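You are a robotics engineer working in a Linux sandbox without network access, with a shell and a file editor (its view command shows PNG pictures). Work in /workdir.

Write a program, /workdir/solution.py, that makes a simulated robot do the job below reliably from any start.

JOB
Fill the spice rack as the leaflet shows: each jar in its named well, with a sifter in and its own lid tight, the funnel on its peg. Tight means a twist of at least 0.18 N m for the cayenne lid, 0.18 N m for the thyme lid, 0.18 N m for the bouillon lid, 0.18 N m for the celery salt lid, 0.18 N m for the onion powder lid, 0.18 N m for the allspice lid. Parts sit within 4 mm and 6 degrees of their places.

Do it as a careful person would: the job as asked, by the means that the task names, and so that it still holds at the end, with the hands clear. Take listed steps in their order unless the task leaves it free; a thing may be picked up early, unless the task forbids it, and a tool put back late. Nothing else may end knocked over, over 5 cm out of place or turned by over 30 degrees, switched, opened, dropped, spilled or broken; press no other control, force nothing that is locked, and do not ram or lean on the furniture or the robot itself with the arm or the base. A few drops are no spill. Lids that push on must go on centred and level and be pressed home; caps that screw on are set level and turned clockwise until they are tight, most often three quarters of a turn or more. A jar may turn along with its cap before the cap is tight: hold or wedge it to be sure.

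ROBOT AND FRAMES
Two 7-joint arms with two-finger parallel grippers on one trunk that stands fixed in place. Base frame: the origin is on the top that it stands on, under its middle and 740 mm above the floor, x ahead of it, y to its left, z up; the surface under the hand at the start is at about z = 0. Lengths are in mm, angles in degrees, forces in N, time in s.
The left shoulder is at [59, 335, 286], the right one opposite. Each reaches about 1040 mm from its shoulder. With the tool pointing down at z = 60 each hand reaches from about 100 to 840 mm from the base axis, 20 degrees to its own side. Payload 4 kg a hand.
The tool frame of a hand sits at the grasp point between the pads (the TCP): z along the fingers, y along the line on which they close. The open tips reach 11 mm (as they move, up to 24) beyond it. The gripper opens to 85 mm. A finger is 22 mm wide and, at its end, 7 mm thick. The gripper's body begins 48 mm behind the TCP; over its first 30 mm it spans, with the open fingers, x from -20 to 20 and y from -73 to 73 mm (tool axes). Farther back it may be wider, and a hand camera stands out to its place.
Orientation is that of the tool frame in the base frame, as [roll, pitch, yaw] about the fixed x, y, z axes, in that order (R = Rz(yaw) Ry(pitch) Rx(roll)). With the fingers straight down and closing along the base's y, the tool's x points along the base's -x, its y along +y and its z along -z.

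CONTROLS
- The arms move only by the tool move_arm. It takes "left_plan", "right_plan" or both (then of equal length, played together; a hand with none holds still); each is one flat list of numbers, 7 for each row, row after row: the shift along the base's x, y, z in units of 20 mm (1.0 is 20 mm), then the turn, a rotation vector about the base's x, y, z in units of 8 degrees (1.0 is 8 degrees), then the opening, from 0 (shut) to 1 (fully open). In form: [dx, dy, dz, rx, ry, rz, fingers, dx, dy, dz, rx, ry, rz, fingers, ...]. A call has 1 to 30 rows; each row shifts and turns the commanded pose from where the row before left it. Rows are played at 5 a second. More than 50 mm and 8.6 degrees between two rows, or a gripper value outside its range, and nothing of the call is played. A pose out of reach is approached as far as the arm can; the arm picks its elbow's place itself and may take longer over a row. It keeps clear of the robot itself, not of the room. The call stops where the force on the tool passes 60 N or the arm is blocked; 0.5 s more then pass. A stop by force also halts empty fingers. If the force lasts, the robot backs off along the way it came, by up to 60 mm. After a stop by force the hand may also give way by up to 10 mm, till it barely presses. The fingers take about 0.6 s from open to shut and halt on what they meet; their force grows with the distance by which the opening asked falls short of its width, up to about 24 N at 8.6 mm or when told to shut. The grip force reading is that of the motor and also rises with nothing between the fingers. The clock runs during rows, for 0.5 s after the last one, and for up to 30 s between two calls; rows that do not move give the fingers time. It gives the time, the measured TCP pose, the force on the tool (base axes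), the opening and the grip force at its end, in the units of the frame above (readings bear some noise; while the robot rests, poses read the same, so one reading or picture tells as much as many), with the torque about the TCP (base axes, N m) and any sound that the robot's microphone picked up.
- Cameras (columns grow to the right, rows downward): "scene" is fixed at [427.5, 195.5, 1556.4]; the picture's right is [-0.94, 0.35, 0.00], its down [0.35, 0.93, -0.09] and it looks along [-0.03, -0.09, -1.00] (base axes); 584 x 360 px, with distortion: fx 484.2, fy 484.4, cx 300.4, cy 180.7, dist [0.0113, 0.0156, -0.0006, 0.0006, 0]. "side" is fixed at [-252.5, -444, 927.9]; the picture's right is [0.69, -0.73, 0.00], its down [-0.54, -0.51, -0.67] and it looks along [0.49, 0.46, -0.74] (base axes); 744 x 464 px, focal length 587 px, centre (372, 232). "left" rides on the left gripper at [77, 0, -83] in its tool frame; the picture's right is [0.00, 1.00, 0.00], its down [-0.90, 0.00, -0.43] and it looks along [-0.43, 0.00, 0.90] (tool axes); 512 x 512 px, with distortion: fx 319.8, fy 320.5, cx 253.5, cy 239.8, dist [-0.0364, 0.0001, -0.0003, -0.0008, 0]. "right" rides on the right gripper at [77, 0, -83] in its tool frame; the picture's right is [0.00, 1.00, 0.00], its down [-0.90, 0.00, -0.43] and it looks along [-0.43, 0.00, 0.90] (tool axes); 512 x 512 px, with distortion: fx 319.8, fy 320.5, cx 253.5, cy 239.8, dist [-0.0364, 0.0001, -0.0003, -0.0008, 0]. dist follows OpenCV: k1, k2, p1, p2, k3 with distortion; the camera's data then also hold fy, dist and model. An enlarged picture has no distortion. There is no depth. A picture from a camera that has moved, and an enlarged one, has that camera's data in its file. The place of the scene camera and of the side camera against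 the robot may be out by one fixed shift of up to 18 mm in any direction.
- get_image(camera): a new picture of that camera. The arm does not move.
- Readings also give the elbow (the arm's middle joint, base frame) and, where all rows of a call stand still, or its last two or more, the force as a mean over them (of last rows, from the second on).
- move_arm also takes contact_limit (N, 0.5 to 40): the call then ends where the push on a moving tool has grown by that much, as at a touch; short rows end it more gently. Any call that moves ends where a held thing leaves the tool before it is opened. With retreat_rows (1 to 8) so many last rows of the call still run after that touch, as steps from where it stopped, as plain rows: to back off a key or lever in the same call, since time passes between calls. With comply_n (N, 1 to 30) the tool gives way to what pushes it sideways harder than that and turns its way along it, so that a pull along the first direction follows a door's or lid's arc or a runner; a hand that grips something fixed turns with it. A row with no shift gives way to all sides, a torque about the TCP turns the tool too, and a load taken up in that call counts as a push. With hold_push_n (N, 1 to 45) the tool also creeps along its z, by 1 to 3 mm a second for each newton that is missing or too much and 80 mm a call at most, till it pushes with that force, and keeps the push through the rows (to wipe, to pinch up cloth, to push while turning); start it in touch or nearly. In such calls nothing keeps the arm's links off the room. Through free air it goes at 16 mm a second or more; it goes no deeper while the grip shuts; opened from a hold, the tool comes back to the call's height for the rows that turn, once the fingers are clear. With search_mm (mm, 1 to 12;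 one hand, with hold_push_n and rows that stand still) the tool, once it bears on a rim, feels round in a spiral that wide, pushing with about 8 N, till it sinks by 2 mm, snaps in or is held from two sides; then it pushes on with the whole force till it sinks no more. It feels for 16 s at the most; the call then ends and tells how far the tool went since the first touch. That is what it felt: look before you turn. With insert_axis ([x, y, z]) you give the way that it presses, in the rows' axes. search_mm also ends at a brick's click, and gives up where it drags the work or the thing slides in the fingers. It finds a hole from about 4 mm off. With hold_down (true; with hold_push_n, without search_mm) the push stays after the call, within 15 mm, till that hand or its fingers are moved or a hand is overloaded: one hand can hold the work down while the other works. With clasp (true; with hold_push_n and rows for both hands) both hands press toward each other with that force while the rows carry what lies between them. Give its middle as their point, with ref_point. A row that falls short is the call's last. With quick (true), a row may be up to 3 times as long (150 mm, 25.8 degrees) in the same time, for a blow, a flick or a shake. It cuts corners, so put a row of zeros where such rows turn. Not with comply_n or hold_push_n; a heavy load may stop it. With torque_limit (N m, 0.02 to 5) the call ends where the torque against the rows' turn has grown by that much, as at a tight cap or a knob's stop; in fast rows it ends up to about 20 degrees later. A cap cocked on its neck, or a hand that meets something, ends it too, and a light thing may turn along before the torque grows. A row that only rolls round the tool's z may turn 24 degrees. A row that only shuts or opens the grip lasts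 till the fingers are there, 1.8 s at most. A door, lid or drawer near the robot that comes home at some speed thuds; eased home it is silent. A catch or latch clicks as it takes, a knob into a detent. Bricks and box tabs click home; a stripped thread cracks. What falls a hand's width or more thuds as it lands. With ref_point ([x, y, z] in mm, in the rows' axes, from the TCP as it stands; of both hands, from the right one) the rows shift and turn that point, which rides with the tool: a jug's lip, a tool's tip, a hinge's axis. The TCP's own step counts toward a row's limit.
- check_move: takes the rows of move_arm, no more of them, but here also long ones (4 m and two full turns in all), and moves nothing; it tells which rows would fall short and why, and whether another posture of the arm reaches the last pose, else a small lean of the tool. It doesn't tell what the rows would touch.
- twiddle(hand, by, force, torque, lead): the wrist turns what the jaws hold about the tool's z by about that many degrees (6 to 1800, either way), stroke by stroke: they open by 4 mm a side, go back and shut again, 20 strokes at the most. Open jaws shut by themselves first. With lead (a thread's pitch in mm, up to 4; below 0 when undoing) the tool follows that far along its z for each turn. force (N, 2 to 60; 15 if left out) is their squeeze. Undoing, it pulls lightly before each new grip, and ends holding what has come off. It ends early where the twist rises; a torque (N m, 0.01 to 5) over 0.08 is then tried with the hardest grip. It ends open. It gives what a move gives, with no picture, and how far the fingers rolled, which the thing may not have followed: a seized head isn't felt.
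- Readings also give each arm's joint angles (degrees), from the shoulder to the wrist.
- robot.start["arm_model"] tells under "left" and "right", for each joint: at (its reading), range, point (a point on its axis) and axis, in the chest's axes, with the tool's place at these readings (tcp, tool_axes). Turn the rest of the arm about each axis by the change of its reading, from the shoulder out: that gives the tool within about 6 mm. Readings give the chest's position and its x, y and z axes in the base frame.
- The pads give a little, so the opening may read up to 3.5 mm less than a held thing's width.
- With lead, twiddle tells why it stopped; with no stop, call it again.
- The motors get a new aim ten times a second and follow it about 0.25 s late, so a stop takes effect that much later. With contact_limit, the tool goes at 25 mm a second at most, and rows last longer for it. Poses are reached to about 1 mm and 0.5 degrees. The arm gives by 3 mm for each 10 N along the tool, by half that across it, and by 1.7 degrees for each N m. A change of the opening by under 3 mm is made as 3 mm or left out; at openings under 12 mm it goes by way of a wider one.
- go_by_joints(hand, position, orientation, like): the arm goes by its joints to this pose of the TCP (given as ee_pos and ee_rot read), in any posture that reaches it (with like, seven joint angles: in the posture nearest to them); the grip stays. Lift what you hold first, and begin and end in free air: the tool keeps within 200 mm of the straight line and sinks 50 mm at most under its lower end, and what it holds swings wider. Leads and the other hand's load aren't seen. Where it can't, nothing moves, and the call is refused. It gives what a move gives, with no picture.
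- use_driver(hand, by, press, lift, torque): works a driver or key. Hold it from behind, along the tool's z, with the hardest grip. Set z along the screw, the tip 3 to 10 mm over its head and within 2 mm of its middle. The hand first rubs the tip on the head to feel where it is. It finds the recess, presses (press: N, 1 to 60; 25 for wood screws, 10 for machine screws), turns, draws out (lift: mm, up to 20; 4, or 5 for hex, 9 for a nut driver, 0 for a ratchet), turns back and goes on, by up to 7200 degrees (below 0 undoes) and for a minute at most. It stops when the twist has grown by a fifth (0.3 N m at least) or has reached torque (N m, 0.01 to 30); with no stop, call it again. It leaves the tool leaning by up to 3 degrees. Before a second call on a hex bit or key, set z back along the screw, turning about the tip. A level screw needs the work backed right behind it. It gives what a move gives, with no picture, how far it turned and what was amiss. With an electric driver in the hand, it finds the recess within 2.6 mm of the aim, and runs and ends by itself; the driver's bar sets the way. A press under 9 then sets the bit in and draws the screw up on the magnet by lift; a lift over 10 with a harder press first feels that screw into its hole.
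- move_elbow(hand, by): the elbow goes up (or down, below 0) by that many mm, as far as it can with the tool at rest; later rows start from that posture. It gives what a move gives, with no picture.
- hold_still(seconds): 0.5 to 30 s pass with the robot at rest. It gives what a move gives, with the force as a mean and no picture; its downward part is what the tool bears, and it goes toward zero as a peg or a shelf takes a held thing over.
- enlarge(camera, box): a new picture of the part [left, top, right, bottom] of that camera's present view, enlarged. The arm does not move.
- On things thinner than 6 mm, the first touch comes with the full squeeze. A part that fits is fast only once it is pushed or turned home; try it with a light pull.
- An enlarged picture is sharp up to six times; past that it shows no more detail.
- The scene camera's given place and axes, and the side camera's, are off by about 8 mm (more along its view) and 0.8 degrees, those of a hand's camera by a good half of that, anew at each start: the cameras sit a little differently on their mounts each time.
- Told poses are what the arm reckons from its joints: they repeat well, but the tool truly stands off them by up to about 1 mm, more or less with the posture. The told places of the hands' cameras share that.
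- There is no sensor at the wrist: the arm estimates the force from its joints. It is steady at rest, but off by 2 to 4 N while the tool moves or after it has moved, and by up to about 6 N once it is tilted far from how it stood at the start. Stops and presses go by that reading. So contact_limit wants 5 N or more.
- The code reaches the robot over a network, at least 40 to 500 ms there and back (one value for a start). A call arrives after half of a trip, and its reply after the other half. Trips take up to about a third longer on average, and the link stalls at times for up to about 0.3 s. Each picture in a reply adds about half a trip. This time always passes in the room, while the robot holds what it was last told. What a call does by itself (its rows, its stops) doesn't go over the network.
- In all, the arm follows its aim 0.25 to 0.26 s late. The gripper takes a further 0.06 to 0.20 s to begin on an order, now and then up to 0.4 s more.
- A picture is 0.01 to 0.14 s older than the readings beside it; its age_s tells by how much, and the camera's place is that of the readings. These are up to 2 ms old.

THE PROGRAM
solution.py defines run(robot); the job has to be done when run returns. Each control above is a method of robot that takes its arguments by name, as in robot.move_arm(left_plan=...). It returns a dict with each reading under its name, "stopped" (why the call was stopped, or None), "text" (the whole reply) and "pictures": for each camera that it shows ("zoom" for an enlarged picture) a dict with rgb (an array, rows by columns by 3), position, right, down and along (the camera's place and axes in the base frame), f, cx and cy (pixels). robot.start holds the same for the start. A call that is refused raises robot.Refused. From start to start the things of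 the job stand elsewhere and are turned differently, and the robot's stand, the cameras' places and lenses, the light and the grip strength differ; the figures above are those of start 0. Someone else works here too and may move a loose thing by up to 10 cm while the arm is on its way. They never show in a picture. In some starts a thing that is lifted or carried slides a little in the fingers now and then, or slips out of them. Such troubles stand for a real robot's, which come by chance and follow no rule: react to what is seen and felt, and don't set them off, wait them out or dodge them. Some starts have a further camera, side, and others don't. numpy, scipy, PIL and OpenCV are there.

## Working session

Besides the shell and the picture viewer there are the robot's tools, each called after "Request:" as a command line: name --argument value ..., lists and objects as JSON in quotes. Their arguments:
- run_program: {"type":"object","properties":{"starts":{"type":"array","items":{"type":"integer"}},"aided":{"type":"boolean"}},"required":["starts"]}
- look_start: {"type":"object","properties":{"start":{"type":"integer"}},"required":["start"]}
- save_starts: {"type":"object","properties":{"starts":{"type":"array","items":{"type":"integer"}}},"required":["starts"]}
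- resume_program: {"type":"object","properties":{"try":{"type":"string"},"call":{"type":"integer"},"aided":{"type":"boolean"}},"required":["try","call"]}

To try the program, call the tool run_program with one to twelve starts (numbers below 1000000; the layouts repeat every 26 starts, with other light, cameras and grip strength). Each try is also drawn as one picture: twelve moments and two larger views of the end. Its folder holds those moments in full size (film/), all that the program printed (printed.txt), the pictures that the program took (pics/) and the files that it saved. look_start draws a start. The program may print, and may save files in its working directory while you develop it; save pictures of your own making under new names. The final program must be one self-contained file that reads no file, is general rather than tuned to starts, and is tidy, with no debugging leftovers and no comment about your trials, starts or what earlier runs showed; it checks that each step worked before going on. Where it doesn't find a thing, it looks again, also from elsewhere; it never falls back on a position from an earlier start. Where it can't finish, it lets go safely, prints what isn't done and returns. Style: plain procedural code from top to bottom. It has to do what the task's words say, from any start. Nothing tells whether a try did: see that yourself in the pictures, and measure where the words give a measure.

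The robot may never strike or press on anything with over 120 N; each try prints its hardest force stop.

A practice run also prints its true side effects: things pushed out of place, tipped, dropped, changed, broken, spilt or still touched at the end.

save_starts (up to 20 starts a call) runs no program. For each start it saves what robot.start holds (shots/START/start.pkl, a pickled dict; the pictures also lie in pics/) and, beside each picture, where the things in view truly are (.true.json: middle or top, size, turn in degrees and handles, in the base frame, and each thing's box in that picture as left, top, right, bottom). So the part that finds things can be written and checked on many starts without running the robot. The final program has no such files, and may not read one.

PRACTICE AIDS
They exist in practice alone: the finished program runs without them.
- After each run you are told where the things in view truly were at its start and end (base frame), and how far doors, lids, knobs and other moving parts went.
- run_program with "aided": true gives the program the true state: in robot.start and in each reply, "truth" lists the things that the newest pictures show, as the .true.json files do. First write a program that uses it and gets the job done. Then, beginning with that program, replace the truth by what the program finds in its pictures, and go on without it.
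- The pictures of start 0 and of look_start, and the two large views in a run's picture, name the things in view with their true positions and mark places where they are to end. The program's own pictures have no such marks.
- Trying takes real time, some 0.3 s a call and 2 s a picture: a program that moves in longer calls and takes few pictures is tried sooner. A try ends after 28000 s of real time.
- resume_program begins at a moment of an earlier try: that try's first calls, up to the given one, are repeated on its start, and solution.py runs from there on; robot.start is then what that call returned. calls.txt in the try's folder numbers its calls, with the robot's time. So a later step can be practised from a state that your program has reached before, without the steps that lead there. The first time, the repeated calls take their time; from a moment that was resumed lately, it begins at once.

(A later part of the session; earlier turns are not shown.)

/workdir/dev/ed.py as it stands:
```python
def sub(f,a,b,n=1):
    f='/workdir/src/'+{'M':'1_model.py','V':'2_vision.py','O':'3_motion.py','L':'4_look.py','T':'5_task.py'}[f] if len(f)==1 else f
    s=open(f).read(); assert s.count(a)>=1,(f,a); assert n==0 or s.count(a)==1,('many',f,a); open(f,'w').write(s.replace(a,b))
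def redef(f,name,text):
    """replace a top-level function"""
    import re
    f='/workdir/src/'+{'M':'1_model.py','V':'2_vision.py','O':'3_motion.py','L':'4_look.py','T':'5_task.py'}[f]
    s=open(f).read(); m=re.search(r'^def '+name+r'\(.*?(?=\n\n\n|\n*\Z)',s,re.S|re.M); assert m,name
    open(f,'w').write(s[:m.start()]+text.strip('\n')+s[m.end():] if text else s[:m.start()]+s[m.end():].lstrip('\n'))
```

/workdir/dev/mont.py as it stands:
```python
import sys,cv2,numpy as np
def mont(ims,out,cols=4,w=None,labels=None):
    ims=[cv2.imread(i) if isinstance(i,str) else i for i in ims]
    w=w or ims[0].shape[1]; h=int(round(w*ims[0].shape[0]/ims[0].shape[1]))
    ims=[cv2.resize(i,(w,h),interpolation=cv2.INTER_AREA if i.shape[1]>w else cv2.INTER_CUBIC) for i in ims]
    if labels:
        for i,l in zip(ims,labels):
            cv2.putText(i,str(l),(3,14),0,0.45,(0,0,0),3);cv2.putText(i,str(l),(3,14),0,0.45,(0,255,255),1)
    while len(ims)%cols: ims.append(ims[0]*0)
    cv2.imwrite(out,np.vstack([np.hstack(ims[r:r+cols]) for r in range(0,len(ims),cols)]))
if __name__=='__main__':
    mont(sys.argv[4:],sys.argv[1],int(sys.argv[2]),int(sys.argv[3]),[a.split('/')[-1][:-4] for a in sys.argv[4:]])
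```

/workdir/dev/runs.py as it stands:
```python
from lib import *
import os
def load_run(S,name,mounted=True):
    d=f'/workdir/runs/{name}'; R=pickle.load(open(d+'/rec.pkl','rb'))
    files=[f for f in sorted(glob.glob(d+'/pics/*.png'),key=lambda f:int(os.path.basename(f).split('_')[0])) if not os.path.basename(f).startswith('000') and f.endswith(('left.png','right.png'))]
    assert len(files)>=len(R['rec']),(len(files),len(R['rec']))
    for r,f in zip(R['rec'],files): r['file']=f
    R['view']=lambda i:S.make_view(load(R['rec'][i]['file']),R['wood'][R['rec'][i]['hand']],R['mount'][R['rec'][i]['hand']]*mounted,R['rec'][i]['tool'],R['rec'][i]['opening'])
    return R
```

```bash
cd /workdir; sed -n 300,570p src/5_task.py
```

```text
# Fitting the parts into the rack
# ---------------------------------------------------------------------------------------------

def seat_pose(kind, spice):
    """Where a part's foot rests in the rack; for a lid, where it meets the thread."""
    foot = PEG if kind == "funnel" else np.add(SPICES[spice][2], (0, 0, FITS[kind][0] - WELL_DEPTH))
    return np.array([*placed(foot, world["rack"]), 0, 0, world["rack"][2]])


def placings(hand, kind, spice):
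    """Azimuths at which the hand can fit a part, each with a cost, best first."""
    part = {"kind": kind, "seat": (kind, spice), "pose": seat_pose(kind, spice)}
    turns = {"lid": (90 + STROKE / 2, 270 + STROKE / 2), "funnel": (0, 90, 180, 270)}.get(kind, (90, 270))
    stances = [grasp_stance(part, part["pose"][5] + turned, 0) for turned in turns]
    if kind == "lid":
        stances = [s for s in stances if wrist_turn(hand, s) - STROKE > -160]
    return [(cost, stance[3]) for cost, stance in ranked(hand, stances, GRIPS[kind][2] + 10, fixtures(), (0, sum(FITS[kind][1:3])))]


def move_rack(place):
    """Take the rack, and all that is in it, to be at this place."""
    for thing in world["things"]:
        if thing["seat"]:
            inside = (thing["pose"][:3] - [*world["rack"][:2], 0]) @ spin(world["rack"][2])
            thing["pose"] = np.array([*placed(inside, place), 0, 0, place[2]])
    world["rack"] = place


def rack_pose(view, place, doubt):
    filled = [thing for thing in world["things"] if thing["seat"]]
    empty = [spice for spice in SPICES if not any(thing["seat"] == ("jar", spice) for thing in filled)]
    shape = np.vstack([rack_outline(empty), peg_outline()])
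    return fit_outline(hiding(view, map(body, filled)), shape, standing(place), (doubt, doubt, 1, 0, 0, doubt / 3), doubt)


def find_rack_again(hand):
    for view in views_round(hand, world["rack"], (300,) * 4):
        score, place = find_rack(view)
        if score > 0.4:
            move_rack(place)
            pose, fit = rack_pose(view, place, 5)
            if fit > 0.45:
                move_rack(pose[[0, 1, 5]])
                return


def measure_grip(view, thing):
    """Bring the grip on a held part up to date with the picture; it may have slid some way out of the fingers."""
    kind, hand, fits = thing["kind"], thing["hand"], []
    for slid in range(0, 25, 4) if kind == "jar" else (0, 4):
        start = held_pose(thing) + [*slid * tool(hand)[1][:, 2], 0, 0, 0]
        pose, fit = measure(view, kind, thing["spice"], start, (2, 2, 3, 0, 3, 0), 3)
        fits.append((pose, fit - (0.004 if kind == "jar" else 0.03) * slid))
    pose, fit = max(fits, key=score_of)
    note("held", kind, grip_on(tool(hand), pose)[0] - thing["grip"][0], grip_on(tool(hand), pose)[1] - thing["grip"][1], fit)
    if fit > 0.5:
        thing["grip"] = grip_on(tool(hand), pose)
    thing["pose"] = held_pose(thing)


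def take_aim(hand, thing, spice):
    """Measure the held part and its seat in one picture; gives the seat's pose, or None if it isn't seen."""
    view, kind = snapshot(hand), thing["kind"]
    measure_grip(view, thing)
    view, seat = hiding(view, [body(thing)]), seat_pose(kind, spice)
    if kind in ("jar", "funnel"):
        pose, fit = rack_pose(view, world["rack"], 3)
        if fit > 0.45:
            move_rack(pose[[0, 1, 5]])
        found = seat_pose(kind, spice) + [0, 0, pose[2], 0, 0, 0]
    else:
        start = seat_pose(BELOW[kind], spice)
        pose, fit = measure(toward(view, start[:3]), BELOW[kind], spice, start, (3, 3, 1, 0, 0, 1), 3)
        found = seat + [*(pose - start)[:3], 0, 0, 0]
    note("seat", kind, spice, found - seat, fit)
    return found if fit > 0.45 else None


def press(hand, force):
    call("move_arm", **{hand + "_plan": [0.0] * 7 * 6}, hold_push_n=force)


def insert(hand, thing, seat, azimuth, nudges):
    """Ease the part down into its seat, a little to one side and another if it lands on the rim."""
    _, entry, _, force = FITS[thing["kind"]]
    slide(hand, raised(holding_stance(thing["grip"], seat, azimuth), entry + 8), 20, contact_limit=8)
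    gap = held_pose(thing)[2] - seat[2] - 4
    for nudge in nudges:
        stance = holding_stance(thing["grip"], seat[:3] + nudge, azimuth)
        slide(hand, raised(stance, gap + 4), 20)
        play(hand, [raised(stance, z) for z in np.arange(gap + 1, -6, -3)], contact_limit=8)
        touch = held_pose(thing)[2] - seat[2]
        if touch < entry - 2.5 and holds(hand, thing):
            press(hand, force)
        gap = held_pose(thing)[2] - seat[2]
        note("insert", thing["kind"], nudge[:2], "touch", touch, "gap", gap, stance_of(hand) - stance, reading(hand, "ft_force"))
        if not holds(hand, thing):
            return False
        if gap < 2.7:
            return True
    return False


def tighten(hand, lid):
    """Screw the seated lid home, and off again if it jams early; tells whether it is tight."""
    stance, rolled = stance_of(hand), 0
    lid["pose"][:2] -= tool(hand)[1][:2, 1] * lid["grip"][0][1]
    set_fingers(hand, GRIPS["lid"][2] + 9)
    slide(hand, grasp_stance(lid, stance[3], 0))
    for _ in range(4):
        reply = call("twiddle", hand=hand, by=720, force=20, torque=TORQUE, lead=THREAD_LEAD)
        note("twiddle", reply.get("fingers rolled"), reply["stopped"], stance_of(hand) - stance)
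        rolled += abs(reply.get("fingers rolled", 0))
        if "rose to the torque" in (reply["stopped"] or ""):
            if rolled > LEAST_TURN:
                return True
            call("twiddle", hand=hand, by=-rolled - 90, force=20, lead=-THREAD_LEAD)
            rolled = 0
    return False


def sits(hand, thing):
    """Whether a fitted part is seen in its place, from close by or else from elsewhere."""
    seat = thing["pose"]
    for view in itertools.chain([snapshot(hand)], views_round(hand, seat, (seat[2] + 130,) * 4)):
        pose, fit = measure(view, thing["kind"], thing["spice"], seat, (2, 2, 3, 0, 0, 1), 3)
        note("check", thing["kind"], thing["seat"][1], pose - seat, fit)
        if fit > 0.5 and np.hypot(*(pose - seat)[:2]) < 3.5 and abs(pose - seat)[2] < 5:
            return True
    return False


def put_in(hand, thing, spice):
    """Fit the held part into the rack and check it; tells whether it is in."""
    kind = thing["kind"]
    _, entry, hover, _ = FITS[kind]
    for nudges in NUDGES:
        for _, azimuth in placings(hand, kind, spice):
            arrived = travel(hand, raised(holding_stance(thing["grip"], seat_pose(kind, spice), azimuth), entry + hover))
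            if not still_holds(hand, thing):
                return False
            if arrived:
                break
        else:
            return False
        seat = take_aim(hand, thing, spice)
        if seat is None:
            find_rack_again(hand)
            continue
        azimuth += wrap(seat[5] + 90 - azimuth, 90) * (kind == "jar")
        if insert(hand, thing, seat, azimuth, nudges):
            break
        slide(hand, raised(stance_of(hand), hover), 20)
    else:
        return False
    thing.update(seat=(kind, spice), pose=held_pose(thing))
    fast = kind != "lid" or tighten(hand, thing)
    let_go(hand, thing, 60)
    thing["pose"] = seat - [0, 0, THREAD_DEPTH * (kind == "lid"), 0, 0, 0]
    return fast and sits(hand, thing)


# ---------------------------------------------------------------------------------------------
# The job
# ---------------------------------------------------------------------------------------------

def best_grasp(things, takers):
    """The best (hand, thing, stance, opening), or None; first choice is an upright hand that can also fit the part."""
    tiers = [(takers, upright_grasps), (HANDS, upright_grasps), (HANDS, plain_grasps), (HANDS, tight_grasps)]
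    for hands, grasps in tiers[2 * any(map(has_fallen, things)):]:
        options = [(cost + takers.get(hand, 0) + 2 * (hand != world["hand"]), hand, thing, stance, opening)
                   for thing in things for hand in hands for cost, stance, opening in grasps(hand, thing)]
        if options:
            return min(options, key=cost_of)[1:]
    return None


def move_aside(thing):
    """Move a loose thing to open ground; tells whether it could be taken."""
    for _ in range(4):
        choice = best_grasp([thing], {}) if any(thing is other for other in world["things"]) else None
        if choice and pick_up(*choice):
            set_down(choice[0], thing, HANDS)
            return True
    return False


def make_room(thing):
    """Move away the nearest loose neighbour of a thing that can't be taken; tells whether there was one."""
    gaps = [(distances(body(other), thing_solid(thing)).min(), other) for other in without(world["things"], thing) if is_loose(other)]
    return any(move_aside(other) for gap, other in sorted(gaps, key=cost_of) if gap < 40)


def is_held_to_fit(thing):
    """Whether a part is held upright and by its usual grip."""
    (offset, lean), (height, _, width) = thing["grip"], GRIPS[thing["kind"]]
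    return abs(lean) < 5 and np.linalg.norm(offset - [0, 0, height + tip_reach(width)]) < 3.5


def loose_ones(sort):
    return [thing for thing in world["things"] if is_loose(thing) and is_like(thing, sort)]


def fit_part(kind, spice):
    """Find a part, take it and fit it, by way of the table if it has to be righted or handed over; tells whether that worked."""
    sort, stuck = sort_for(kind, spice), 0
    world.update(misses=[], failed=[])
    for _ in range(20):
        if not loose_ones(sort):
            look_for(sort, world["hand"])
        takers = {hand: cost for hand in HANDS for cost, _ in placings(hand, kind, spice)[:1]}
        things = [thing for thing in loose_ones(sort) if has_fallen(thing) and stuck < 2] or loose_ones(sort)
        if not (takers and things) or stuck > 2:
            return False
        choice = best_grasp(things, takers)
        if choice is None:
            note("stuck", kind, things[0]["pose"])
            if not make_room(things[0]):
                stuck += 1
                world["failed"] = []
                world["misses"].append(things[0])
                look_again(world["hand"], things[0])
            continue
        hand, thing = choice[:2]
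        note("take", kind, spice, hand, choice[2], round(choice[3]), thing["pose"])
        if pick_up(*choice) and hand in takers and is_held_to_fit(thing) and put_in(hand, thing, spice):
            return True
        if thing["seat"]:
            return False
        if thing["hand"]:
            set_down(hand, thing, takers)
    return False


def clear_the_way():
    """Move to open ground whatever the jars would shut in once they stand in the rack."""
    loose = list(world["things"])
    world["things"] += [{"kind": "jar", "pose": seat_pose("jar", spice), "hand": None} for spice in SPICES]
    shut_in = [thing for thing in loose if not any(plain_grasps(hand, thing, [lean]) for lean in LEANS for hand in HANDS)]
    world["things"] = loose
    for thing in shut_in:
        move_aside(thing)


def run(robot):
    world.update(robot=robot, readings=dict(robot.start), opening=dict.fromkeys(HANDS, FULL_OPENING), hand=HANDS[0],
                 wood={}, mount={hand: np.zeros(6) for hand in HANDS}, calibrated=False,
                 rack=None, leaflet=None, things=[], misses=[], failed=[], ground=[])
    if not get_bearings():
        print("Nothing is done: the rack was not found.")
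        return
    steps = ([("jar", spice) for spice in SPICES] + [("sifter", spice) for spice in SPICES]
             + [("lid", spice) for spice in LID_ORDER] + [("funnel", None)])
    complete_the_list([sort_for(*step) for step in steps])
    clear_the_way()
    undone = list(steps)
    for kind, spice in steps + steps:
        seated = [thing["seat"] for thing in world["things"]]
        ready = (kind, spice) not in seated and (kind not in BELOW or (BELOW[kind], spice) in seated)
        if ready and fit_part(kind, spice):
            undone.remove((kind, spice))
    for hand in (world["hand"], other_hand(world["hand"])):
        park(hand)
    if undone:
        print("Not done:", ", ".join(f"{spice} {kind}" if spice else kind for kind, spice in undone))
    else:
        print("The rack is filled.")
```

```bash
cd /workdir; cat dev/rec.py dev/drop2.py; cat dev/lg.sh; cat dev/pv.py; cat dev/t7.py; cat dev/t21.py
```

```text
import pickle, time, traceback
np.set_printoptions(precision=1, suppress=True, linewidth=200)
REC=[]; LOG=open('log.txt','w')
def note(*a):
    s=f"{world['readings']['t']:7.1f} "+' '.join(f'{x:.2f}' if isinstance(x,(float,np.floating)) else str(x) for x in a)
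    LOG.write(s+'\n'); LOG.flush()
    if a[0] in ('slipped','grasp failed','STOP','FAILED','lose'): print(s[:150])
_snapshot=snapshot
def snapshot(hand):
    v=_snapshot(hand)
    REC.append(dict(hand=hand,tool=tool(hand),opening=float(reading(hand,'grip_width')),t=world['readings']['t'],joints=reading(hand,'joint angles'),tag=traceback.extract_stack()[-2].name,
                    things=[dict(t) for t in world['things']],rack=world.get('rack')))
    note('pic',len(REC)-1,hand,REC[-1]['tag'])
    return v
def dump():
    pickle.dump(dict(rec=REC,**{k:world.get(k) for k in ('wood','mount','rack','leaflet','things')}),open('rec.pkl','wb'))
_call=call
def call(control,**k):
    r=_call(control,**k); s=r.get('stopped')
    if s and 'changed by as much' not in s and control!='twiddle': note('STOP',control,[stance_of(h) for h in HANDS if h+'_plan' in k or k.get('hand')==h],s[:200])
    if control=='go_by_joints': note('elbow',k['hand'],reading(k['hand'],'joint angles'))
    for l in r.get('text','').splitlines():
        if 'sound' in l or 'heard' in l or 'microphone' in l: note('sound',l)
    return r
_travel=travel
def travel(hand,goal):
    ok=_travel(hand,goal)
    if not ok: note('NO TRAVEL',hand,np.array(goal),'at',stance_of(hand),reading(hand,'joint angles'))
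    return ok
_lose=look_again
def look_again(hand,thing):
    note('lose',thing['kind'],thing['spice'],thing['pose'][:2]); _lose(hand,thing)
_fit_part=fit_part
def fit_part(kind,spice):
    ok=_fit_part(kind,spice); note('done' if ok else 'FAILED',kind,spice); dump(); return ok
_get=get_bearings
def get_bearings():
    ok=_get(); note('bearings',world['rack'],world['leaflet'],len(world['things']),world['mount']); dump()
    for t in world['things']: note('   ',t['kind'],t['spice'],t['pose'][[0,1,5]])
    return ok
_run=run
def run(robot):
    try: _run(robot)
    except Exception: print(traceback.format_exc()[-900:]); dump()
    print('t',world['readings']['t'])

RNG=np.random.default_rng(); DROPS=[0]
_put_in=put_in; ARMED=[False]; DROPPED=set()
def put_in(hand,thing,spice):
    key=(thing['kind'],spice)
    ARMED[0]=key not in DROPPED and RNG.random()<{'jar':.2,'sifter':.35,'lid':.35,'funnel':.6}[thing['kind']]
    DROPPED.add(key)
    return _put_in(hand,thing,spice)
_play=play
def play(hand,stances,**o):
    if not(ARMED[0] and held(hand) and len(stances)>3): return _play(hand,stances,**o)
    ARMED[0]=False; th=held(hand)
    rows=rows_through(hand,map(tool_at,stances),0); n=int(np.clip(RNG.uniform(.25,1.1)*len(rows),3,len(rows)))
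    rows=rows[:n]; rows[-2:,6]=(GRIPS[th['kind']][2]+14)/85
    for f in range(0,n,30): call('move_arm',**{hand+'_plan':rows[f:f+30].ravel().tolist()})
    call('hold_still',seconds=1); set_fingers(hand,0)
    note('DROP',th['kind'],th['spice'],stance_of(hand)); return 'dropped'
_sn=snapshot; LAST=[None]
def snapshot(hand):
    v=_sn(hand); T=[(t['name'],np.round(t['centre']).tolist(),t.get('tilt')) for t in world['readings'].get('truth',[])]
    REC[-1]['truth']=world['readings'].get('truth'); return v
#!/bin/bash
grep -v "elbow" /workdir/runs/$1/log.txt | awk -v a=$2 -v b=$3 '$1>=a && $1<=b' | sed 's/ snapshot//' | awk '/ pic /{printf "[%s%s] ", $3, substr($4,1,1); next} {gsub(/  +/," "); print}' | cut -c1-${4:-220}
# pv.py run cols width i j k ... : montage of recorded pictures (i or run:i, optional @x,y,z,half for a crop round a point)
from runs import *
from mont import mont
S=module([1,2,3]); from sol_mod import *
runs={}; ims=[]; labels=[]
for a in sys.argv[4:]:
    a,_,crop=a.partition('@'); name=sys.argv[1]
    if ':' in a: name,a=a.split(':')
    R=runs.setdefault(name,None) or load_run(S,name); runs[name]=R; r=R['rec'][int(a)]
    im=cv2.imread(r['file'])
    if crop:
        c=[float(x) for x in crop.split(',')]; v=R['view'](int(a)); m=project(v,c[:3]); k=c[3]*v['focal'][0]/np.linalg.norm(v['place']-c[:3]); sc=256/k
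        im=cv2.warpAffine(im,np.array([[sc,0,256-sc*m[0]],[0,sc,256-sc*m[1]]]),(512,512),flags=cv2.INTER_CUBIC)
    ims.append(im); labels.append(f"{name[-2:]}:{a} {r['tag'][:0]} {r['t']:.0f}")
mont(ims,'/workdir/v/a.png',int(sys.argv[2]),int(sys.argv[3]),labels)
from t4 import *
def V(run,i):
    R=RUNS[run]=RUNS.get(run) or load_run(S,run); return R['view'](i)
def tint(v,c,r):
    P=np.array(c)+grid(*[np.linspace(-r,r,5)]*2,[0]); l=np.log(sample(v['rgb'],project(v,P))+12)
    B=np.array(c)+grid(*[np.linspace(-60,60,30)]*2,[0]); b=np.log(sample(v['rgb'],project(v,B))+12).mean(1)
    return np.array([np.median(l[:,0]-l[:,1]-.17),np.median(l[:,1]-l[:,2]-.33),np.median(l.mean(1))-np.percentile(b,60)])
if __name__=='__main__':
  a,b='023_start11','023_start16'
  for run,ids,c,r in ((a,range(24,30),(176,-125,18),5),(b,range(24,30),(187,-73,18),5),(a,range(43,49),(321,-545,23),8),(a,range(49,55),(323,-546,11),14),(b,range(37,43),(456,-152,23),8),(b,range(43,49),(216,-104,11),14),(a,range(82,86),(154,13,18),6),(b,range(69,73),(320,-193,18),6)):
    print(run,c,*[tint(V(run,i),c,r) for i in ids])
# regression: locate and take_aim on recorded pictures against the logged results
from t7 import *
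import re,collections,time
OUT=[]; S.note=lambda *a: OUT.append(a)
st=collections.defaultdict(list)
for run in sys.argv[1:]:
    R=RUNS[run]=load_run(S,run); L=open(f'/workdir/runs/{run}/log.txt').read().splitlines()
    for n,l in enumerate(L):
        if ' pic ' not in l or n+1>=len(L): continue
        i=int(l.split()[2]); nxt=L[n+1]
        if i>=len(R['rec']) or not(' locate' in nxt or ' held ' in nxt): continue
        v,th,r=at(run,R['rec'][i]['t']); v=R['view'](i); OUT.clear()
        if ' held ' in nxt:
            m=re.search(r'seat (\w+) (.*?) \[(.*)\] (\S+)',L[n+2]); sp=None if m[2]=='None' else m[2]; old=np.array(m[3].split(),float); S.snapshot=lambda h:v
            take_aim(r['hand'],th,sp); h,s=OUT; d=s[3][:3]-old[:3]; st['seat '+th['kind']].append([*d,s[4]-float(m[4])]); st['held '+th['kind']].append([*h[2],h[3],h[4]])
            if abs(d).max()>.4 or s[4]<.5 or abs(h[2]).max()>2.5 or h[4]<.7: print(run,i,th['kind'],'seat diff',d,'fit %.2f was %s'%(s[4],m[4]),'held',h[2],'%.1f %.2f'%(h[3],h[4]),'| was',nxt[13:].replace('  ',' '))
        else:
            pos,ax=r['tool']; loose=[t for t in world['things'] if is_loose(t)]
            t=min(loose,key=lambda t:np.linalg.norm(np.cross(middle_of(t['kind'],t['pose'])-pos,ax[:,2]))); t0=time.time(); p=locate(v,t)
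            olds=[q for q in L[n+1:n+3] if ' locate' in q][-1]; op=np.array(re.search(r'\[(.*?)\]',olds)[1].split(),float); sc=float(eval(olds.split()[-1]))
            d=None if p is None else (middle_of(t['kind'],p)-middle_of(t['kind'],op))
            if p is not None and not has_fallen(t): st['locate '+t['kind']].append([*d[:2],OUT[0][-1],time.time()-t0])
            if p is None or abs(d).max()>1 or sc<.6 or has_fallen(t): print(run,i,t['kind'],'fallen' if has_fallen(t) else '','new',None if p is None else p[4],'diff',d,'scores',[np.round(o[-2:] if o[0]=='locate fallen' else o[-1],2).tolist() for o in OUT],'old',op[4],sc)
for k,a in sorted(st.items()): a=np.array(a); print(k,len(a),'mean',a.mean(0),'sd',a.std(0),'min',a.min(0))
```

```bash
cd /workdir; cut -c1-200 runs/025_start15/log.txt | head -120
```

```text
    9.3 elbow right [ 37.9 -17.1   0.5  93.1   6.4  95.6 143.9]
   11.6 pic 0 left snapshot
   11.6 pic 1 right snapshot
   21.9 elbow right [-16.4   0.5  29.8  92.6  -0.2  87.3   1.5]
   28.0 elbow left [ 31.4  18.8  -0.1  92.4   0.   68.9 136. ]
   28.0 pic 2 left snapshot
   31.3 pic 3 left snapshot
   37.3 elbow left [ 33.3  17.4   0.   94.6   0.3  68.  -46. ]
   37.3 pic 4 left snapshot
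   40.7 pic 5 left snapshot
   44.9 pic 6 left snapshot
   47.8 pic 7 left snapshot
   50.3 pic 8 left snapshot
   56.6 elbow left [-32.7  11.9   3.6  75.9  -0.9  92.2 -88.8]
   56.6 pic 9 left snapshot
   59.5 pic 10 left snapshot
   65.5 elbow left [-110.8   12.     5.3   75.7   -0.9   92.3  -89. ]
   65.5 pic 11 left snapshot
   74.4 elbow left [-61.8   1.7 -16.5  91.5   0.2  87.1   0.3]
   83.4 elbow right [ 44.5  36.   -2.9  63.7   2.   80.6 130.2]
   84.2 pic 12 right snapshot
   87.6 pic 13 right snapshot
   93.7 elbow right [ 50.1  35.3   0.   65.6   0.   79.  -45.6]
   93.7 pic 14 right snapshot
   97.0 pic 15 right snapshot
  100.0 pic 16 right snapshot
  102.2 pic 17 right snapshot
  106.8 elbow right [  4.9  11.7   0.6  76.1  -0.1  92.2 -89.2]
  106.8 pic 18 right snapshot
  109.6 pic 19 right snapshot
  115.6 elbow right [-70.8  12.2   6.   75.5  -1.4  92.4 -88.7]
  115.6 pic 20 right snapshot
  118.6 pic 21 right snapshot
  118.6 bearings [418.7  64.2 266.5] [530.1  69.6 269. ] 19 {'left': array([-1.3,  5. , -3.1, -0.2, -0.2, -0.1]), 'right': array([-3.3,  3.1,  4.7, -0. , -0.2,  0. ])}
  118.6     jar cayenne [417.  258.1  27. ]
  118.6     jar bouillon [301.8 348.8  27. ]
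  118.6     jar celery salt [159.3 258.5   9. ]
  118.6     jar onion powder [234.3 499.9  45. ]
  118.6     jar thyme [435.3 422.1  72. ]
  118.6     sifter None [ 446.2 -128.1    0. ]
  118.6     sifter None [242.3 143.2   0. ]
  118.6     sifter None [218.6  64.3   0. ]
  118.6     lid cayenne [ 360.3 -144.9    0. ]
  118.6     lid allspice [271.8 -96.9   0. ]
  118.6     lid onion powder [ 472.2 -214.9    0. ]
  118.6     sifter None [153.1  69.1   0. ]
  118.6     funnel None [  93.2 -164.1    0. ]
  118.6     lid bouillon [133.8 -41.8   0. ]
  118.6     sifter None [ 237.1 -181.1    0. ]
  118.6     lid thyme [ 252.2 -304.     0. ]
  118.6     sifter None [ 401.3 -327.3    0. ]
  118.6     jar allspice [226.7 226.3  81. ]
  118.6     lid celery salt [ 318.8 -417.4    0. ]
  118.6 take jar bouillon left [301.8 348.8  72.1  27.    0. ] [301.8 348.8   0.    0.    0.   27. ]
  159.7 elbow left [-16.5   2.2 -12.5 130.9   1.   47.  -23.9]
  159.7 pic 22 left snapshot
  159.7 locate jar bouillon [301.1 348.5   0.    0.    0.   27.4] [-0.7 -0.3  0.4] 0.98
  164.0 pic 23 left snapshot
  164.0 locate jar bouillon [301.6 348.5   0.    0.    0.   27. ] [ 0.5 -0.  -0.4] 0.97
  176.7 DROP jar bouillon [427.5  51.7 183.6  -3.8  -0.2]
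  176.7 NO TRAVEL left [463.6  23.4 188.6 356.5   0.1] at [427.5  51.7 183.6  -3.8  -0.2] [ 21.1  29.9 -23.9  93.5  13.6  59.6 -45.4]
  176.7 slipped jar [427.5  51.7 183.6  -3.8  -0.2] 0.0
  176.7 lose jar bouillon [427.9  51.8]
  180.0 elbow left [ 37.4  22.1  -0.2  87.6   0.2  70.2 -33.5]
  180.0 pic 24 left snapshot
  184.8 pic 25 left snapshot
  190.1 pic 26 left snapshot
  190.1 candidate jar [388.8 132.1  30. ] [386.8 140.1  52. ] [ 90. 105.] 3 0.88
  190.1 candidate jar [434.6  29.1  62. ] [440.6  27.1 103. ] [ 0. 54.] 3 0.60
  190.1 FAILED jar bouillon
  190.1 take jar thyme left [435.3 422.1  72.1 342.    0. ] [435.3 422.1   0.    0.    0.   72. ]
  197.0 pic 27 left snapshot
  197.0 locate jar thyme [434.9 422.    0.    0.    0.   69.6] [-0.4 -0.1 -2.4] 0.96
  201.8 pic 28 left snapshot
  201.8 locate jar thyme [435.  422.1   0.    0.    0.   69.7] [0.1 0.2 0.1] 0.93
  211.2 pic 29 left snapshot
  211.2 held jar [ 0.   0.1 -1. ] 0.03 0.98
  211.2 seat jar thyme [ 0.3  0.1 -0.1  0.   0.   0. ] 0.76
  217.7 insert jar [0. 0.] touch 0.90 gap 0.90 [   0.2    0.2    0.9 -359.9   -0.1] [-1.2 -0.9  6.9]
  220.4 pic 30 left snapshot
  220.4 check jar thyme [0.5 0.  0.6 0.  0.  0.1] 0.98
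  220.4 done jar thyme
  220.4 take jar cayenne left [417.  258.1  72.1 297.    0. ] [417.  258.1   0.    0.    0.   27. ]
  223.0 pic 31 left snapshot
  223.0 locate jar cayenne [416.  259.3   0.    0.    0.   30.2] [-1.   1.2  3.2] 1.03
  227.2 pic 32 left snapshot
  227.2 locate jar cayenne [416.2 259.1   0.    0.    0.   30.1] [ 0.2 -0.2 -0.1] 1.02
  235.5 pic 33 left snapshot
  235.5 held jar [ 0.2 -0.2 -1.2] -0.30 0.95
  235.5 seat jar cayenne [ 0.6 -0.3 -0.   0.   0.  -0.1] 0.70
  241.8 insert jar [0. 0.] touch 1.23 gap 1.23 [   0.3   -0.1    1.2 -359.9    0.2] [-1.  -2.3  6.6]
  244.6 pic 34 left snapshot
  244.6 check jar cayenne [-0.5 -0.3  0.6  0.   0.   0. ] 0.97
  244.6 done jar cayenne
  244.6 take jar allspice right [226.7 226.3  72.1 351.    0. ] [226.7 226.3   0.    0.    0.   81. ]
  253.0 elbow left [-59.3  -8.4   1.2 113.2   0.3  74.9  -6. ]
  260.2 elbow right [  5.3  17.9   0.3  87.1   0.   75.2 -34.6]
  265.2 pic 35 right snapshot
  265.2 locate jar allspice [226.7 225.7   0.    0.    0.   78.5] [-0.  -0.6 -2.5] 0.97
  269.9 pic 36 right snapshot
  269.9 locate jar allspice [226.9 225.7   0.    0.    0.   78.4] [ 0.2  0.  -0. ] 0.92
  280.9 DROP jar allspice [263.2  24.3 132.3  -7.8  -0.2]
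  280.9 NO TRAVEL right [386.5  28.  157.  356.5  -0.1] at [263.2  24.3 132.3  -7.8  -0.2] [ 51.9  26.8 -10.9 108.4   6.6  45.4 -74.2]
  280.9 slipped jar [263.2  24.3 132.3  -7.8  -0.2] 0.0
  280.9 lose jar allspice [263.8  24.3]
  282.4 pic 37 right snapshot
  286.3 pic 38 right snapshot
  290.9 pic 39 right snapshot
  290.9 candidate jar [247.7  40.5   0. ] [247.7  52.5  22. ] [90. 87.] 3 0.94
  290.9 candidate jar [346.6  18.4  30. ] [372.6  -3.6  52. ] [90. 75.] 3 0.53
  290.9 take jar allspice right [248.6  69.1  35.1  87.  -30. ] [245.6  11.6  22.    0.   90.   87. ]
  296.6 pic 40 right snapshot
  296.6 locate jar allspice [245.6  11.6  22.    0.   90.   87. ] [0. 0. 0.] 0.86
  300.9 pic 41 right snapshot
  300.9 locate jar allspice [245.6  11.6  22.    0.   90.   87. ] [0. 0. 0.] 0.77
  311.9 NO TRAVEL right [250.2  20.5  77.  120.   60. ] at [252.9 164.7 223.7  87.2 -29.7] [ 75.4  59.7  10.8  31.3   0.5 117.6  19.7]
  323.0 take jar allspice right [243.2  31.5  72.1 420.    0. ] [243.2  31.5   0.    0.    0.  150. ]
  327.3 pic 42 right snapshot
  327.3 locate jar allspice [242.9  30.2   0.    0.    0.  150. ] [-0.3 -1.4  0. ] 0.99
  331.6 pic 43 right snapshot
```

```bash
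cd /workdir/dev; ./lg.sh 025_start15 330 700 200 | head -70; python3 pv.py 025_start15 4 400 56 57 58 60 70 100 024_start28:38 025_start20:30
```

```text
[43r]  331.6 locate jar allspice [243.1 30.5 0. 0. 0. 150.1] [0.2 0.3 0.1] 0.97
[44r]  339.5 held jar [ 0.1 0.4 -0.3] 0.03 0.95
 339.5 seat jar allspice [-0.1 -0.2 -0.1 0. 0. 0.4] 0.58
 346.0 insert jar [0. 0.] touch 0.79 gap 0.59 [ 0.4 0.5 0.6 -359.9 0.1] [-0.5 1.6 7.1]
[45r]  348.9 check jar allspice [0.5 0.4 0.9 0. 0. 0.3] 0.97
 348.9 done jar allspice
 348.9 take jar onion powder left [234.3 499.9 72.1 45. 0. ] [234.3 499.9 0. 0. 0. 45. ]
[46l]  360.5 locate jar onion powder [233.8 499.2 0. 0. 0. 42.7] [-0.4 -0.7 -2.3] 0.92
[47l]  364.6 locate jar onion powder [233.9 499.5 0. 0. 0. 42.8] [0.1 0.3 0.1] 0.89
 372.3 sound heard: thud
 375.4 DROP jar onion powder [273.3 480.7 239.4 37.6 0.1]
 375.4 NO TRAVEL left [390.7 97.7 157.6 356.9 -0.2] at [273.3 480.7 239.4 37.6 0.1] [-40.6 -1.4 -4.7 121.4 -0.3 59.9 -1.6]
 375.4 slipped jar [273.3 480.7 239.4 37.6 0.1] 0.0
 375.4 lose jar onion powder [273.9 480.8]
[48l] [49l] [50l]  387.7 candidate jar [195.5 562.8 0. ] [203.5 566.8 22. ] [90. 75.] 3 0.89
 387.7 candidate jar [349.2 142. 30. ] [341.2 136. 71. ] [0. 9.] 2 0.52
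 387.7 FAILED jar onion powder
 387.7 take jar celery salt left [161. 247.5 69.2 279. -30. ] [159.3 258.5 0. 0. 0. 9. ]
[51l]  401.9 locate jar celery salt [158.7 261. 0. 0. 0. 10.5] [-0.6 2.5 1.5] 0.98
[52l]  406.1 locate jar celery salt [158.9 260.7 0. 0. 0. 9.9] [ 0.2 -0.4 -0.6] 0.96
 421.1 take jar celery salt right [213.5 273.4 72.1 59.7 0. ] [213.5 273.4 0. 0. 0. -30.3]
[53r]  440.7 locate jar celery salt [214.5 271.7 0. 0. 0. -30.2] [ 1.1 -1.6 0.1] 0.86
[54r]  445.8 locate jar celery salt [215.1 271.8 0. 0. 0. -30. ] [0.6 0.1 0.2] 0.85
[55r]  455.4 held jar [ 0.1 0.7 -0.6] 0.01 0.98
 455.4 seat jar celery salt [ 0.1 0.2 -0. 0. 0. -0.2] 0.68
 458.3 insert jar [0. 0.] touch 54.36 gap 54.36 [ 5.3 8.3 54.3 -360. 1.1] [-1.4 0.9 -2.6]
[56r]  461.4 held jar [ 1.4 0.2 -0.2] 1.01 0.64
 461.4 seat jar celery salt [ 0.1 -0.3 -0.1 0. 0. -0.1] 0.66
 464.4 insert jar [0. 0.] touch 47.66 gap 47.66 [ 3.5 3.9 47.6 -359.8 0.3] [ 1.2 0.3 -1.2]
[57r]  467.7 held jar [ 0.4 -1.8 -0. ] 0.95 0.57
 467.7 seat jar celery salt [ 0.6 0.4 -0.1 0. 0. 0. ] 0.64
 470.5 insert jar [1.2 0. ] touch 43.98 gap 43.98 [ 1.9 3. 44. -360. 0.1] [-0.3 1.4 1.6]
 472.9 insert jar [0.4 1.1] touch 44.78 gap 44.78 [ 1.3 1.3 44.8 -360.1 0. ] [0.3 1. 1. ]
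 475.4 insert jar [-1. 0.7] touch 44.80 gap 44.80 [ 1.5 0.8 44.8 -360. 0.3] [-0.4 0.7 0.4]
 477.9 insert jar [-1. -0.7] touch 44.81 gap 44.81 [ 1.1 0.9 44.8 -360.1 0.4] [0.5 0.9 1.2]
 480.4 insert jar [ 0.4 -1.1] touch 44.62 gap 44.62 [ 0.6 1.6 44.6 -360. 0.4] [1.1 0.5 1.4]
[58r]  483.4 held jar [ 0.3 -1. -0. ] -0.69 0.45
 483.4 seat jar celery salt [-0.2 -0.2 -0.2 0. 0. -0. ] 0.71
 486.2 insert jar [2.3 0. ] touch 44.16 gap 44.16 [ 0.9 2.3 44.1 -359.9 0.3] [0.5 0.5 2.7]
 488.6 insert jar [1.6 1.6] touch 44.44 gap 44.44 [ 0.2 0. 44.4 -359.9 0.1] [-0.4 2.1 1.1]
 491.1 insert jar [0. 2.3] touch 44.43 gap 44.43 [ -0.2 0.4 44.4 -360.5 0. ] [0. 0.7 1.1]
 493.6 insert jar [-1.6 1.6] touch 44.06 gap 44.06 [ 0.2 1. 44. -360. 0.3] [-1.2 1.6 2. ]
 496.2 insert jar [-2.3 0. ] touch 44.27 gap 44.27 [ 0.1 1.5 44.2 -360.2 0.4] [-1.2 1. 0.6]
 498.5 insert jar [-1.6 -1.6] touch 44.21 gap 44.21 [ 0.2 -0.3 44.2 -360.2 -0.2] [0.2 1.2 2. ]
 500.9 insert jar [-0. -2.3] touch 44.53 gap 44.53 [ 0.4 0.4 44.5 -359.8 0. ] [-2. 2.6 0. ]
 503.5 insert jar [ 1.6 -1.6] touch 44.42 gap 44.42 [ -0.1 0.7 44.4 -359.7 -0.1] [-0.1 1.5 0. ]
 516.7 take jar celery salt right [273.6 241.8 72.1 59.8 0. ] [273.6 241.8 0. 0. 0. 59.8]
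[59r]  518.1 locate jar celery salt [271.8 230.8 0. 0. 0. 65.3] [ 0.9 -0.4 2.3] 0.90
 518.1 grasp failed moved jar [ -0.2 -0.6 110.1 0. 0.4] 62.4
 520.5 take jar celery salt right [271.8 230.8 72.1 65.3 0. ] [271.8 230.8 0. 0. 0. 65.3]
[60r]  521.4 locate jar celery salt [271.8 231. 0. 0. 0. 65.4] [-0. 0.2 0.1] 0.89
[61r]  526.1 locate jar celery salt [271.8 230.8 0. 0. 0. 65.5] [-0. -0.3 0.1] 0.84
[62r]  535.9 held jar [ 0.2 0.8 -0.6] 0.10 1.00
 535.9 seat jar celery salt [-0.4 -0.1 -0.1 0. 0. 0.1] 0.68
 538.8 insert jar [0. 0.] touch 51.96 gap 51.96 [ 4. 7.3 52. -359.7 0.7] [-0.8 2.3 -0.6]
[63r]  542.5 held jar [-3.6 0.1 0.8] 3.85 0.62
 542.5 seat jar celery salt [0.3 0.1 0. 0. 0. 0. ] 0.68
 545.4 insert jar [0. 0.] touch 47.12 gap 47.12 [ 2.3 3. 47.1 -360.1 0. ] [0.7 0.4 0.6]
[64r]  548.5 held jar [-2. 0.3 0.3] 1.08 0.56
 548.5 seat jar celery salt [ 0.2 0.2 -0.3 0. 0. -0. ] 0.73
 551.4 insert jar [1.2 0. ] touch 44.42 gap 44.42 [ 0.9 2.7 44.4 -359.8 0.2] [-0.8 0.9 -0.5]
 553.9 insert jar [0.4 1.1] touch 44.01 gap 44.01 [ 0. 1.7 44. -360.3 -0. ] [-1. 1. 0.5]
 556.3 insert jar [-1. 0.7] touch 44.61 gap 44.61 [ 0.5 0.7 44.6 -360.4 0.2] [-0.2 3. 1. ]
 558.8 insert jar [-1. -0.7] touch 44.12 gap 44.12 [ -0.1 1.4 44.1 -359.8 0.4] [-1.2 1.7 2. ]
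 561.2 insert jar [ 0.4 -1.1] touch 44.11 gap 44.11 [ 0.3 0.8 44.1 -359.9 0.1] [0.6 0.9 0.9]
[65r]  564.3 held jar [-0.5 -0.6 0.2] -1.05 0.56
 564.3 seat jar celery salt [-0.1 0.1 0.3 0. 0. -0. ] 0.67
 567.3 insert jar [2.3 0. ] touch 42.97 gap 42.97 [ 0.3 2.9 43. -360.4 0.2] [0.7 1. 1.3]
 569.6 insert jar [1.6 1.6] touch 43.27 gap 43.27 [ 0.2 1.6 43.3 -359.9 0.2] [ 0.6 0.7 -0.2]
 572.0 insert jar [0. 2.3] touch 43.48 gap 43.48 [ 0.9 0.6 43.5 -359.9 -0.2] [ 0.2 0.3 -0.2]
```

View /workdir/v/a.png

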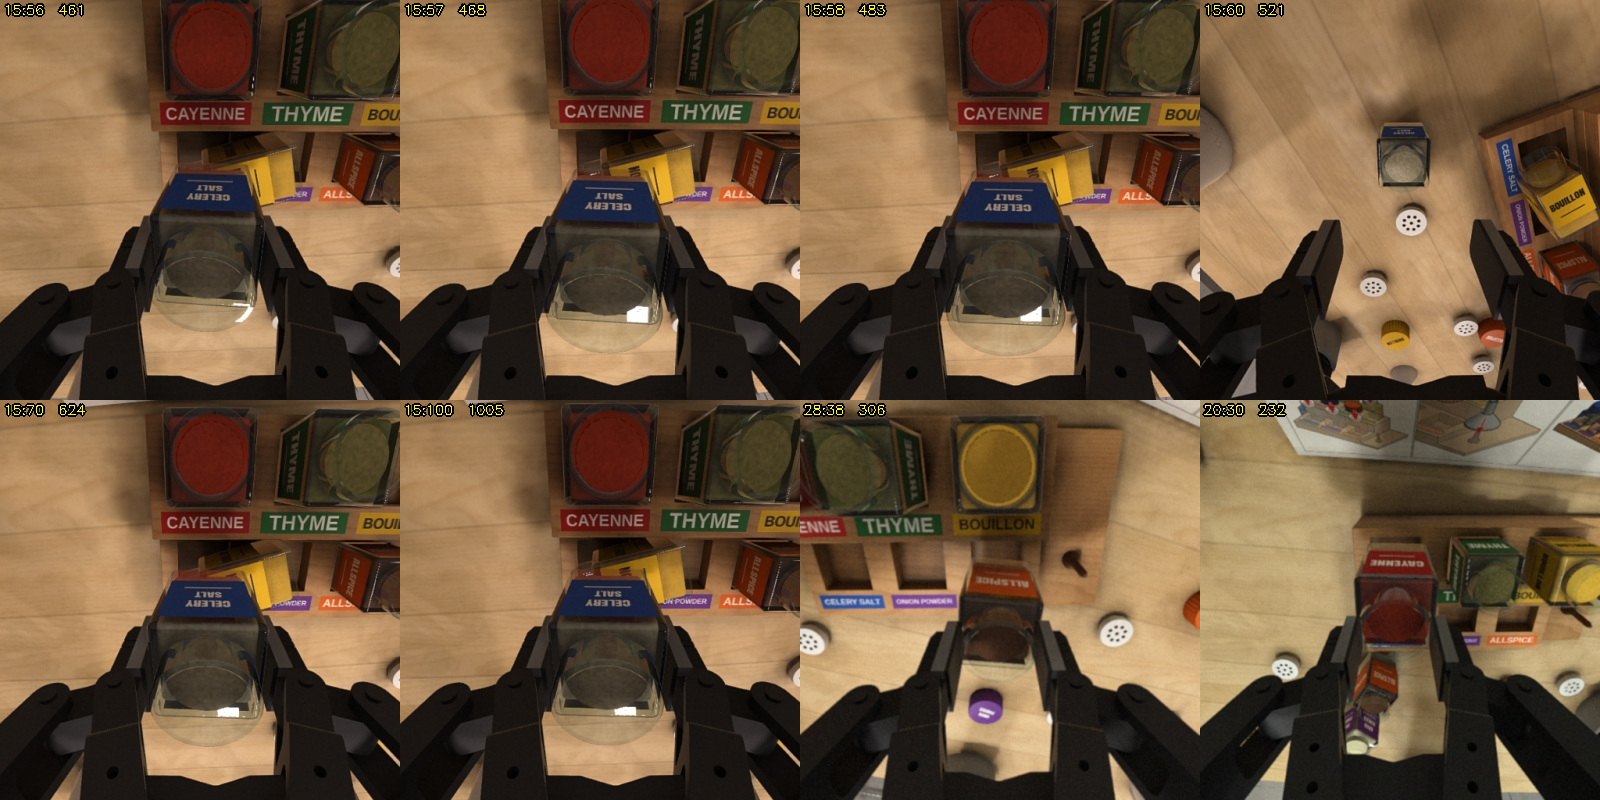

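```bash
cd /workdir/dev; python3 - <<'E'
from ed import *
sub(T,'''it may have slid some way out of the fingers."""''','''it may have slid some way along the fingers."""''')
sub(T,'''    for slid in range(0, 25, 4) if kind == "jar" else (0, 4):''','''    for slid in range(-16, 25, 4) if kind == "jar" else (0, 4):''')
sub(T,'''(0.004 if kind == "jar" else 0.03) * slid))''','''(0.004 if kind == "jar" else 0.03) * abs(slid)))''')
E
python3 t21.py 025_start15 024_start28 025_start20 025_start4 025_start9 025_start13 025_start18 025_start22 025_start28 > /tmp/c.txt 2>&1; grep -c . /tmp/c.txt; grep " jar seat" /tmp/c.txt | sed 's/seat diff.*held/held/' | sed 's/| was.*//' | awk 'NR%2==0' | head -40; tail -12 /tmp/c.txt
```

```text
193
025_start15 57 jar held [-1.19 -0.83  8.55] 0.9 0.58 
025_start15 63 jar held [1.27 0.1  7.03] -2.6 0.75 
025_start15 65 jar held [-0.2   1.04 10.01] -0.2 0.62 
025_start15 70 jar held [ 0.1  -0.79  1.41] -0.7 0.64 
025_start15 80 jar held [0.55 0.3  3.75] 0.5 1.00 
025_start15 87 jar held [0.33 0.41 2.07] -1.0 0.64 
025_start15 93 jar held [-0.2  -0.85 -1.24] -0.2 0.69 
025_start15 99 jar held [0.11 0.22 5.33] -1.3 0.70 
025_start15 101 jar held [ 1.27  0.38 -2.08] -0.6 0.67 
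025_start15 106 jar held [0.31 1.03 8.49] 0.5 0.62 
025_start15 112 jar held [-0.52  0.06  0.  ] -1.8 0.65 
025_start15 118 jar held [ 0.74 -0.   -0.97] -1.2 0.68 
024_start28 38 jar held [ 1.95  0.6  12.42] -1.9 0.68 
024_start28 41 jar held [-0.11 -0.16 10.52] -1.9 0.72 
025_start20 31 jar held [ 0.9   0.68 14.53] 1.8 0.87 
025_start20 33 jar held [ 4.09 -1.3  18.34] 0.2 0.86 
025_start20 45 jar held [-1.21  0.72  4.16] -1.0 1.00 
025_start28 40 jar held [-1.37  0.61  5.02] -0.9 0.98 
held funnel 45 mean [-0.12  0.2  -0.34  0.25  0.66] sd [1.11 0.51 0.54 0.81 0.24] min [-3.17 -1.39 -1.44 -1.91  0.28]
held jar 113 mean [ 0.2   0.06  1.4  -0.1   0.87] sd [0.85 0.66 4.79 0.84 0.14] min [-1.64 -1.39 -2.08 -3.65  0.54]
held lid 43 mean [-0.05  0.22 -0.44  0.17  0.95] sd [0.61 0.43 0.9  0.42 0.06] min [-1.68 -0.93 -4.21 -0.47  0.8 ]
held sifter 45 mean [-0.11  0.14  0.1  -0.31  0.96] sd [0.67 0.58 0.43 0.28 0.08] min [-1.57 -1.15 -0.43 -1.58  0.75]
locate funnel 48 mean [-0.1   0.62  0.97  0.09] sd [0.38 2.38 0.16 0.02] min [-2.25 -0.05  0.61  0.06]
locate jar 181 mean [0.   0.   0.94 0.14] sd [0.03 0.03 0.05 0.05] min [-0.05 -0.05  0.81  0.08]
locate lid 134 mean [0.   0.   0.97 0.09] sd [0.04 0.04 0.05 0.02] min [-0.17 -0.19  0.61  0.06]
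locate sifter 152 mean [0.3  0.01 1.   0.26] sd [1.61 0.46 0.02 0.06] min [-0.06 -4.19  0.81  0.17]
seat funnel 45 mean [-0.  0. -0.  0.] sd [0.03 0.03 0.03 0.01] min [-0.05 -0.05 -0.05 -0.01]
seat jar 113 mean [-0.01  0.    0.    0.  ] sd [0.04 0.04 0.03 0.01] min [-0.24 -0.19 -0.14 -0.03]
seat lid 43 mean [-0.01  0.    0.   -0.  ] sd [0.02 0.03 0.03 0.  ] min [-0.05 -0.05 -0.05 -0.  ]
seat sifter 45 mean [-0.    0.    0.01  0.  ] sd [0.08 0.03 0.03 0.01] min [-0.43 -0.05 -0.07 -0.05]Traceback (most recent call last):
  File "<stdin>", line 2, in <module>
NameError: name 'T' is not defined
```

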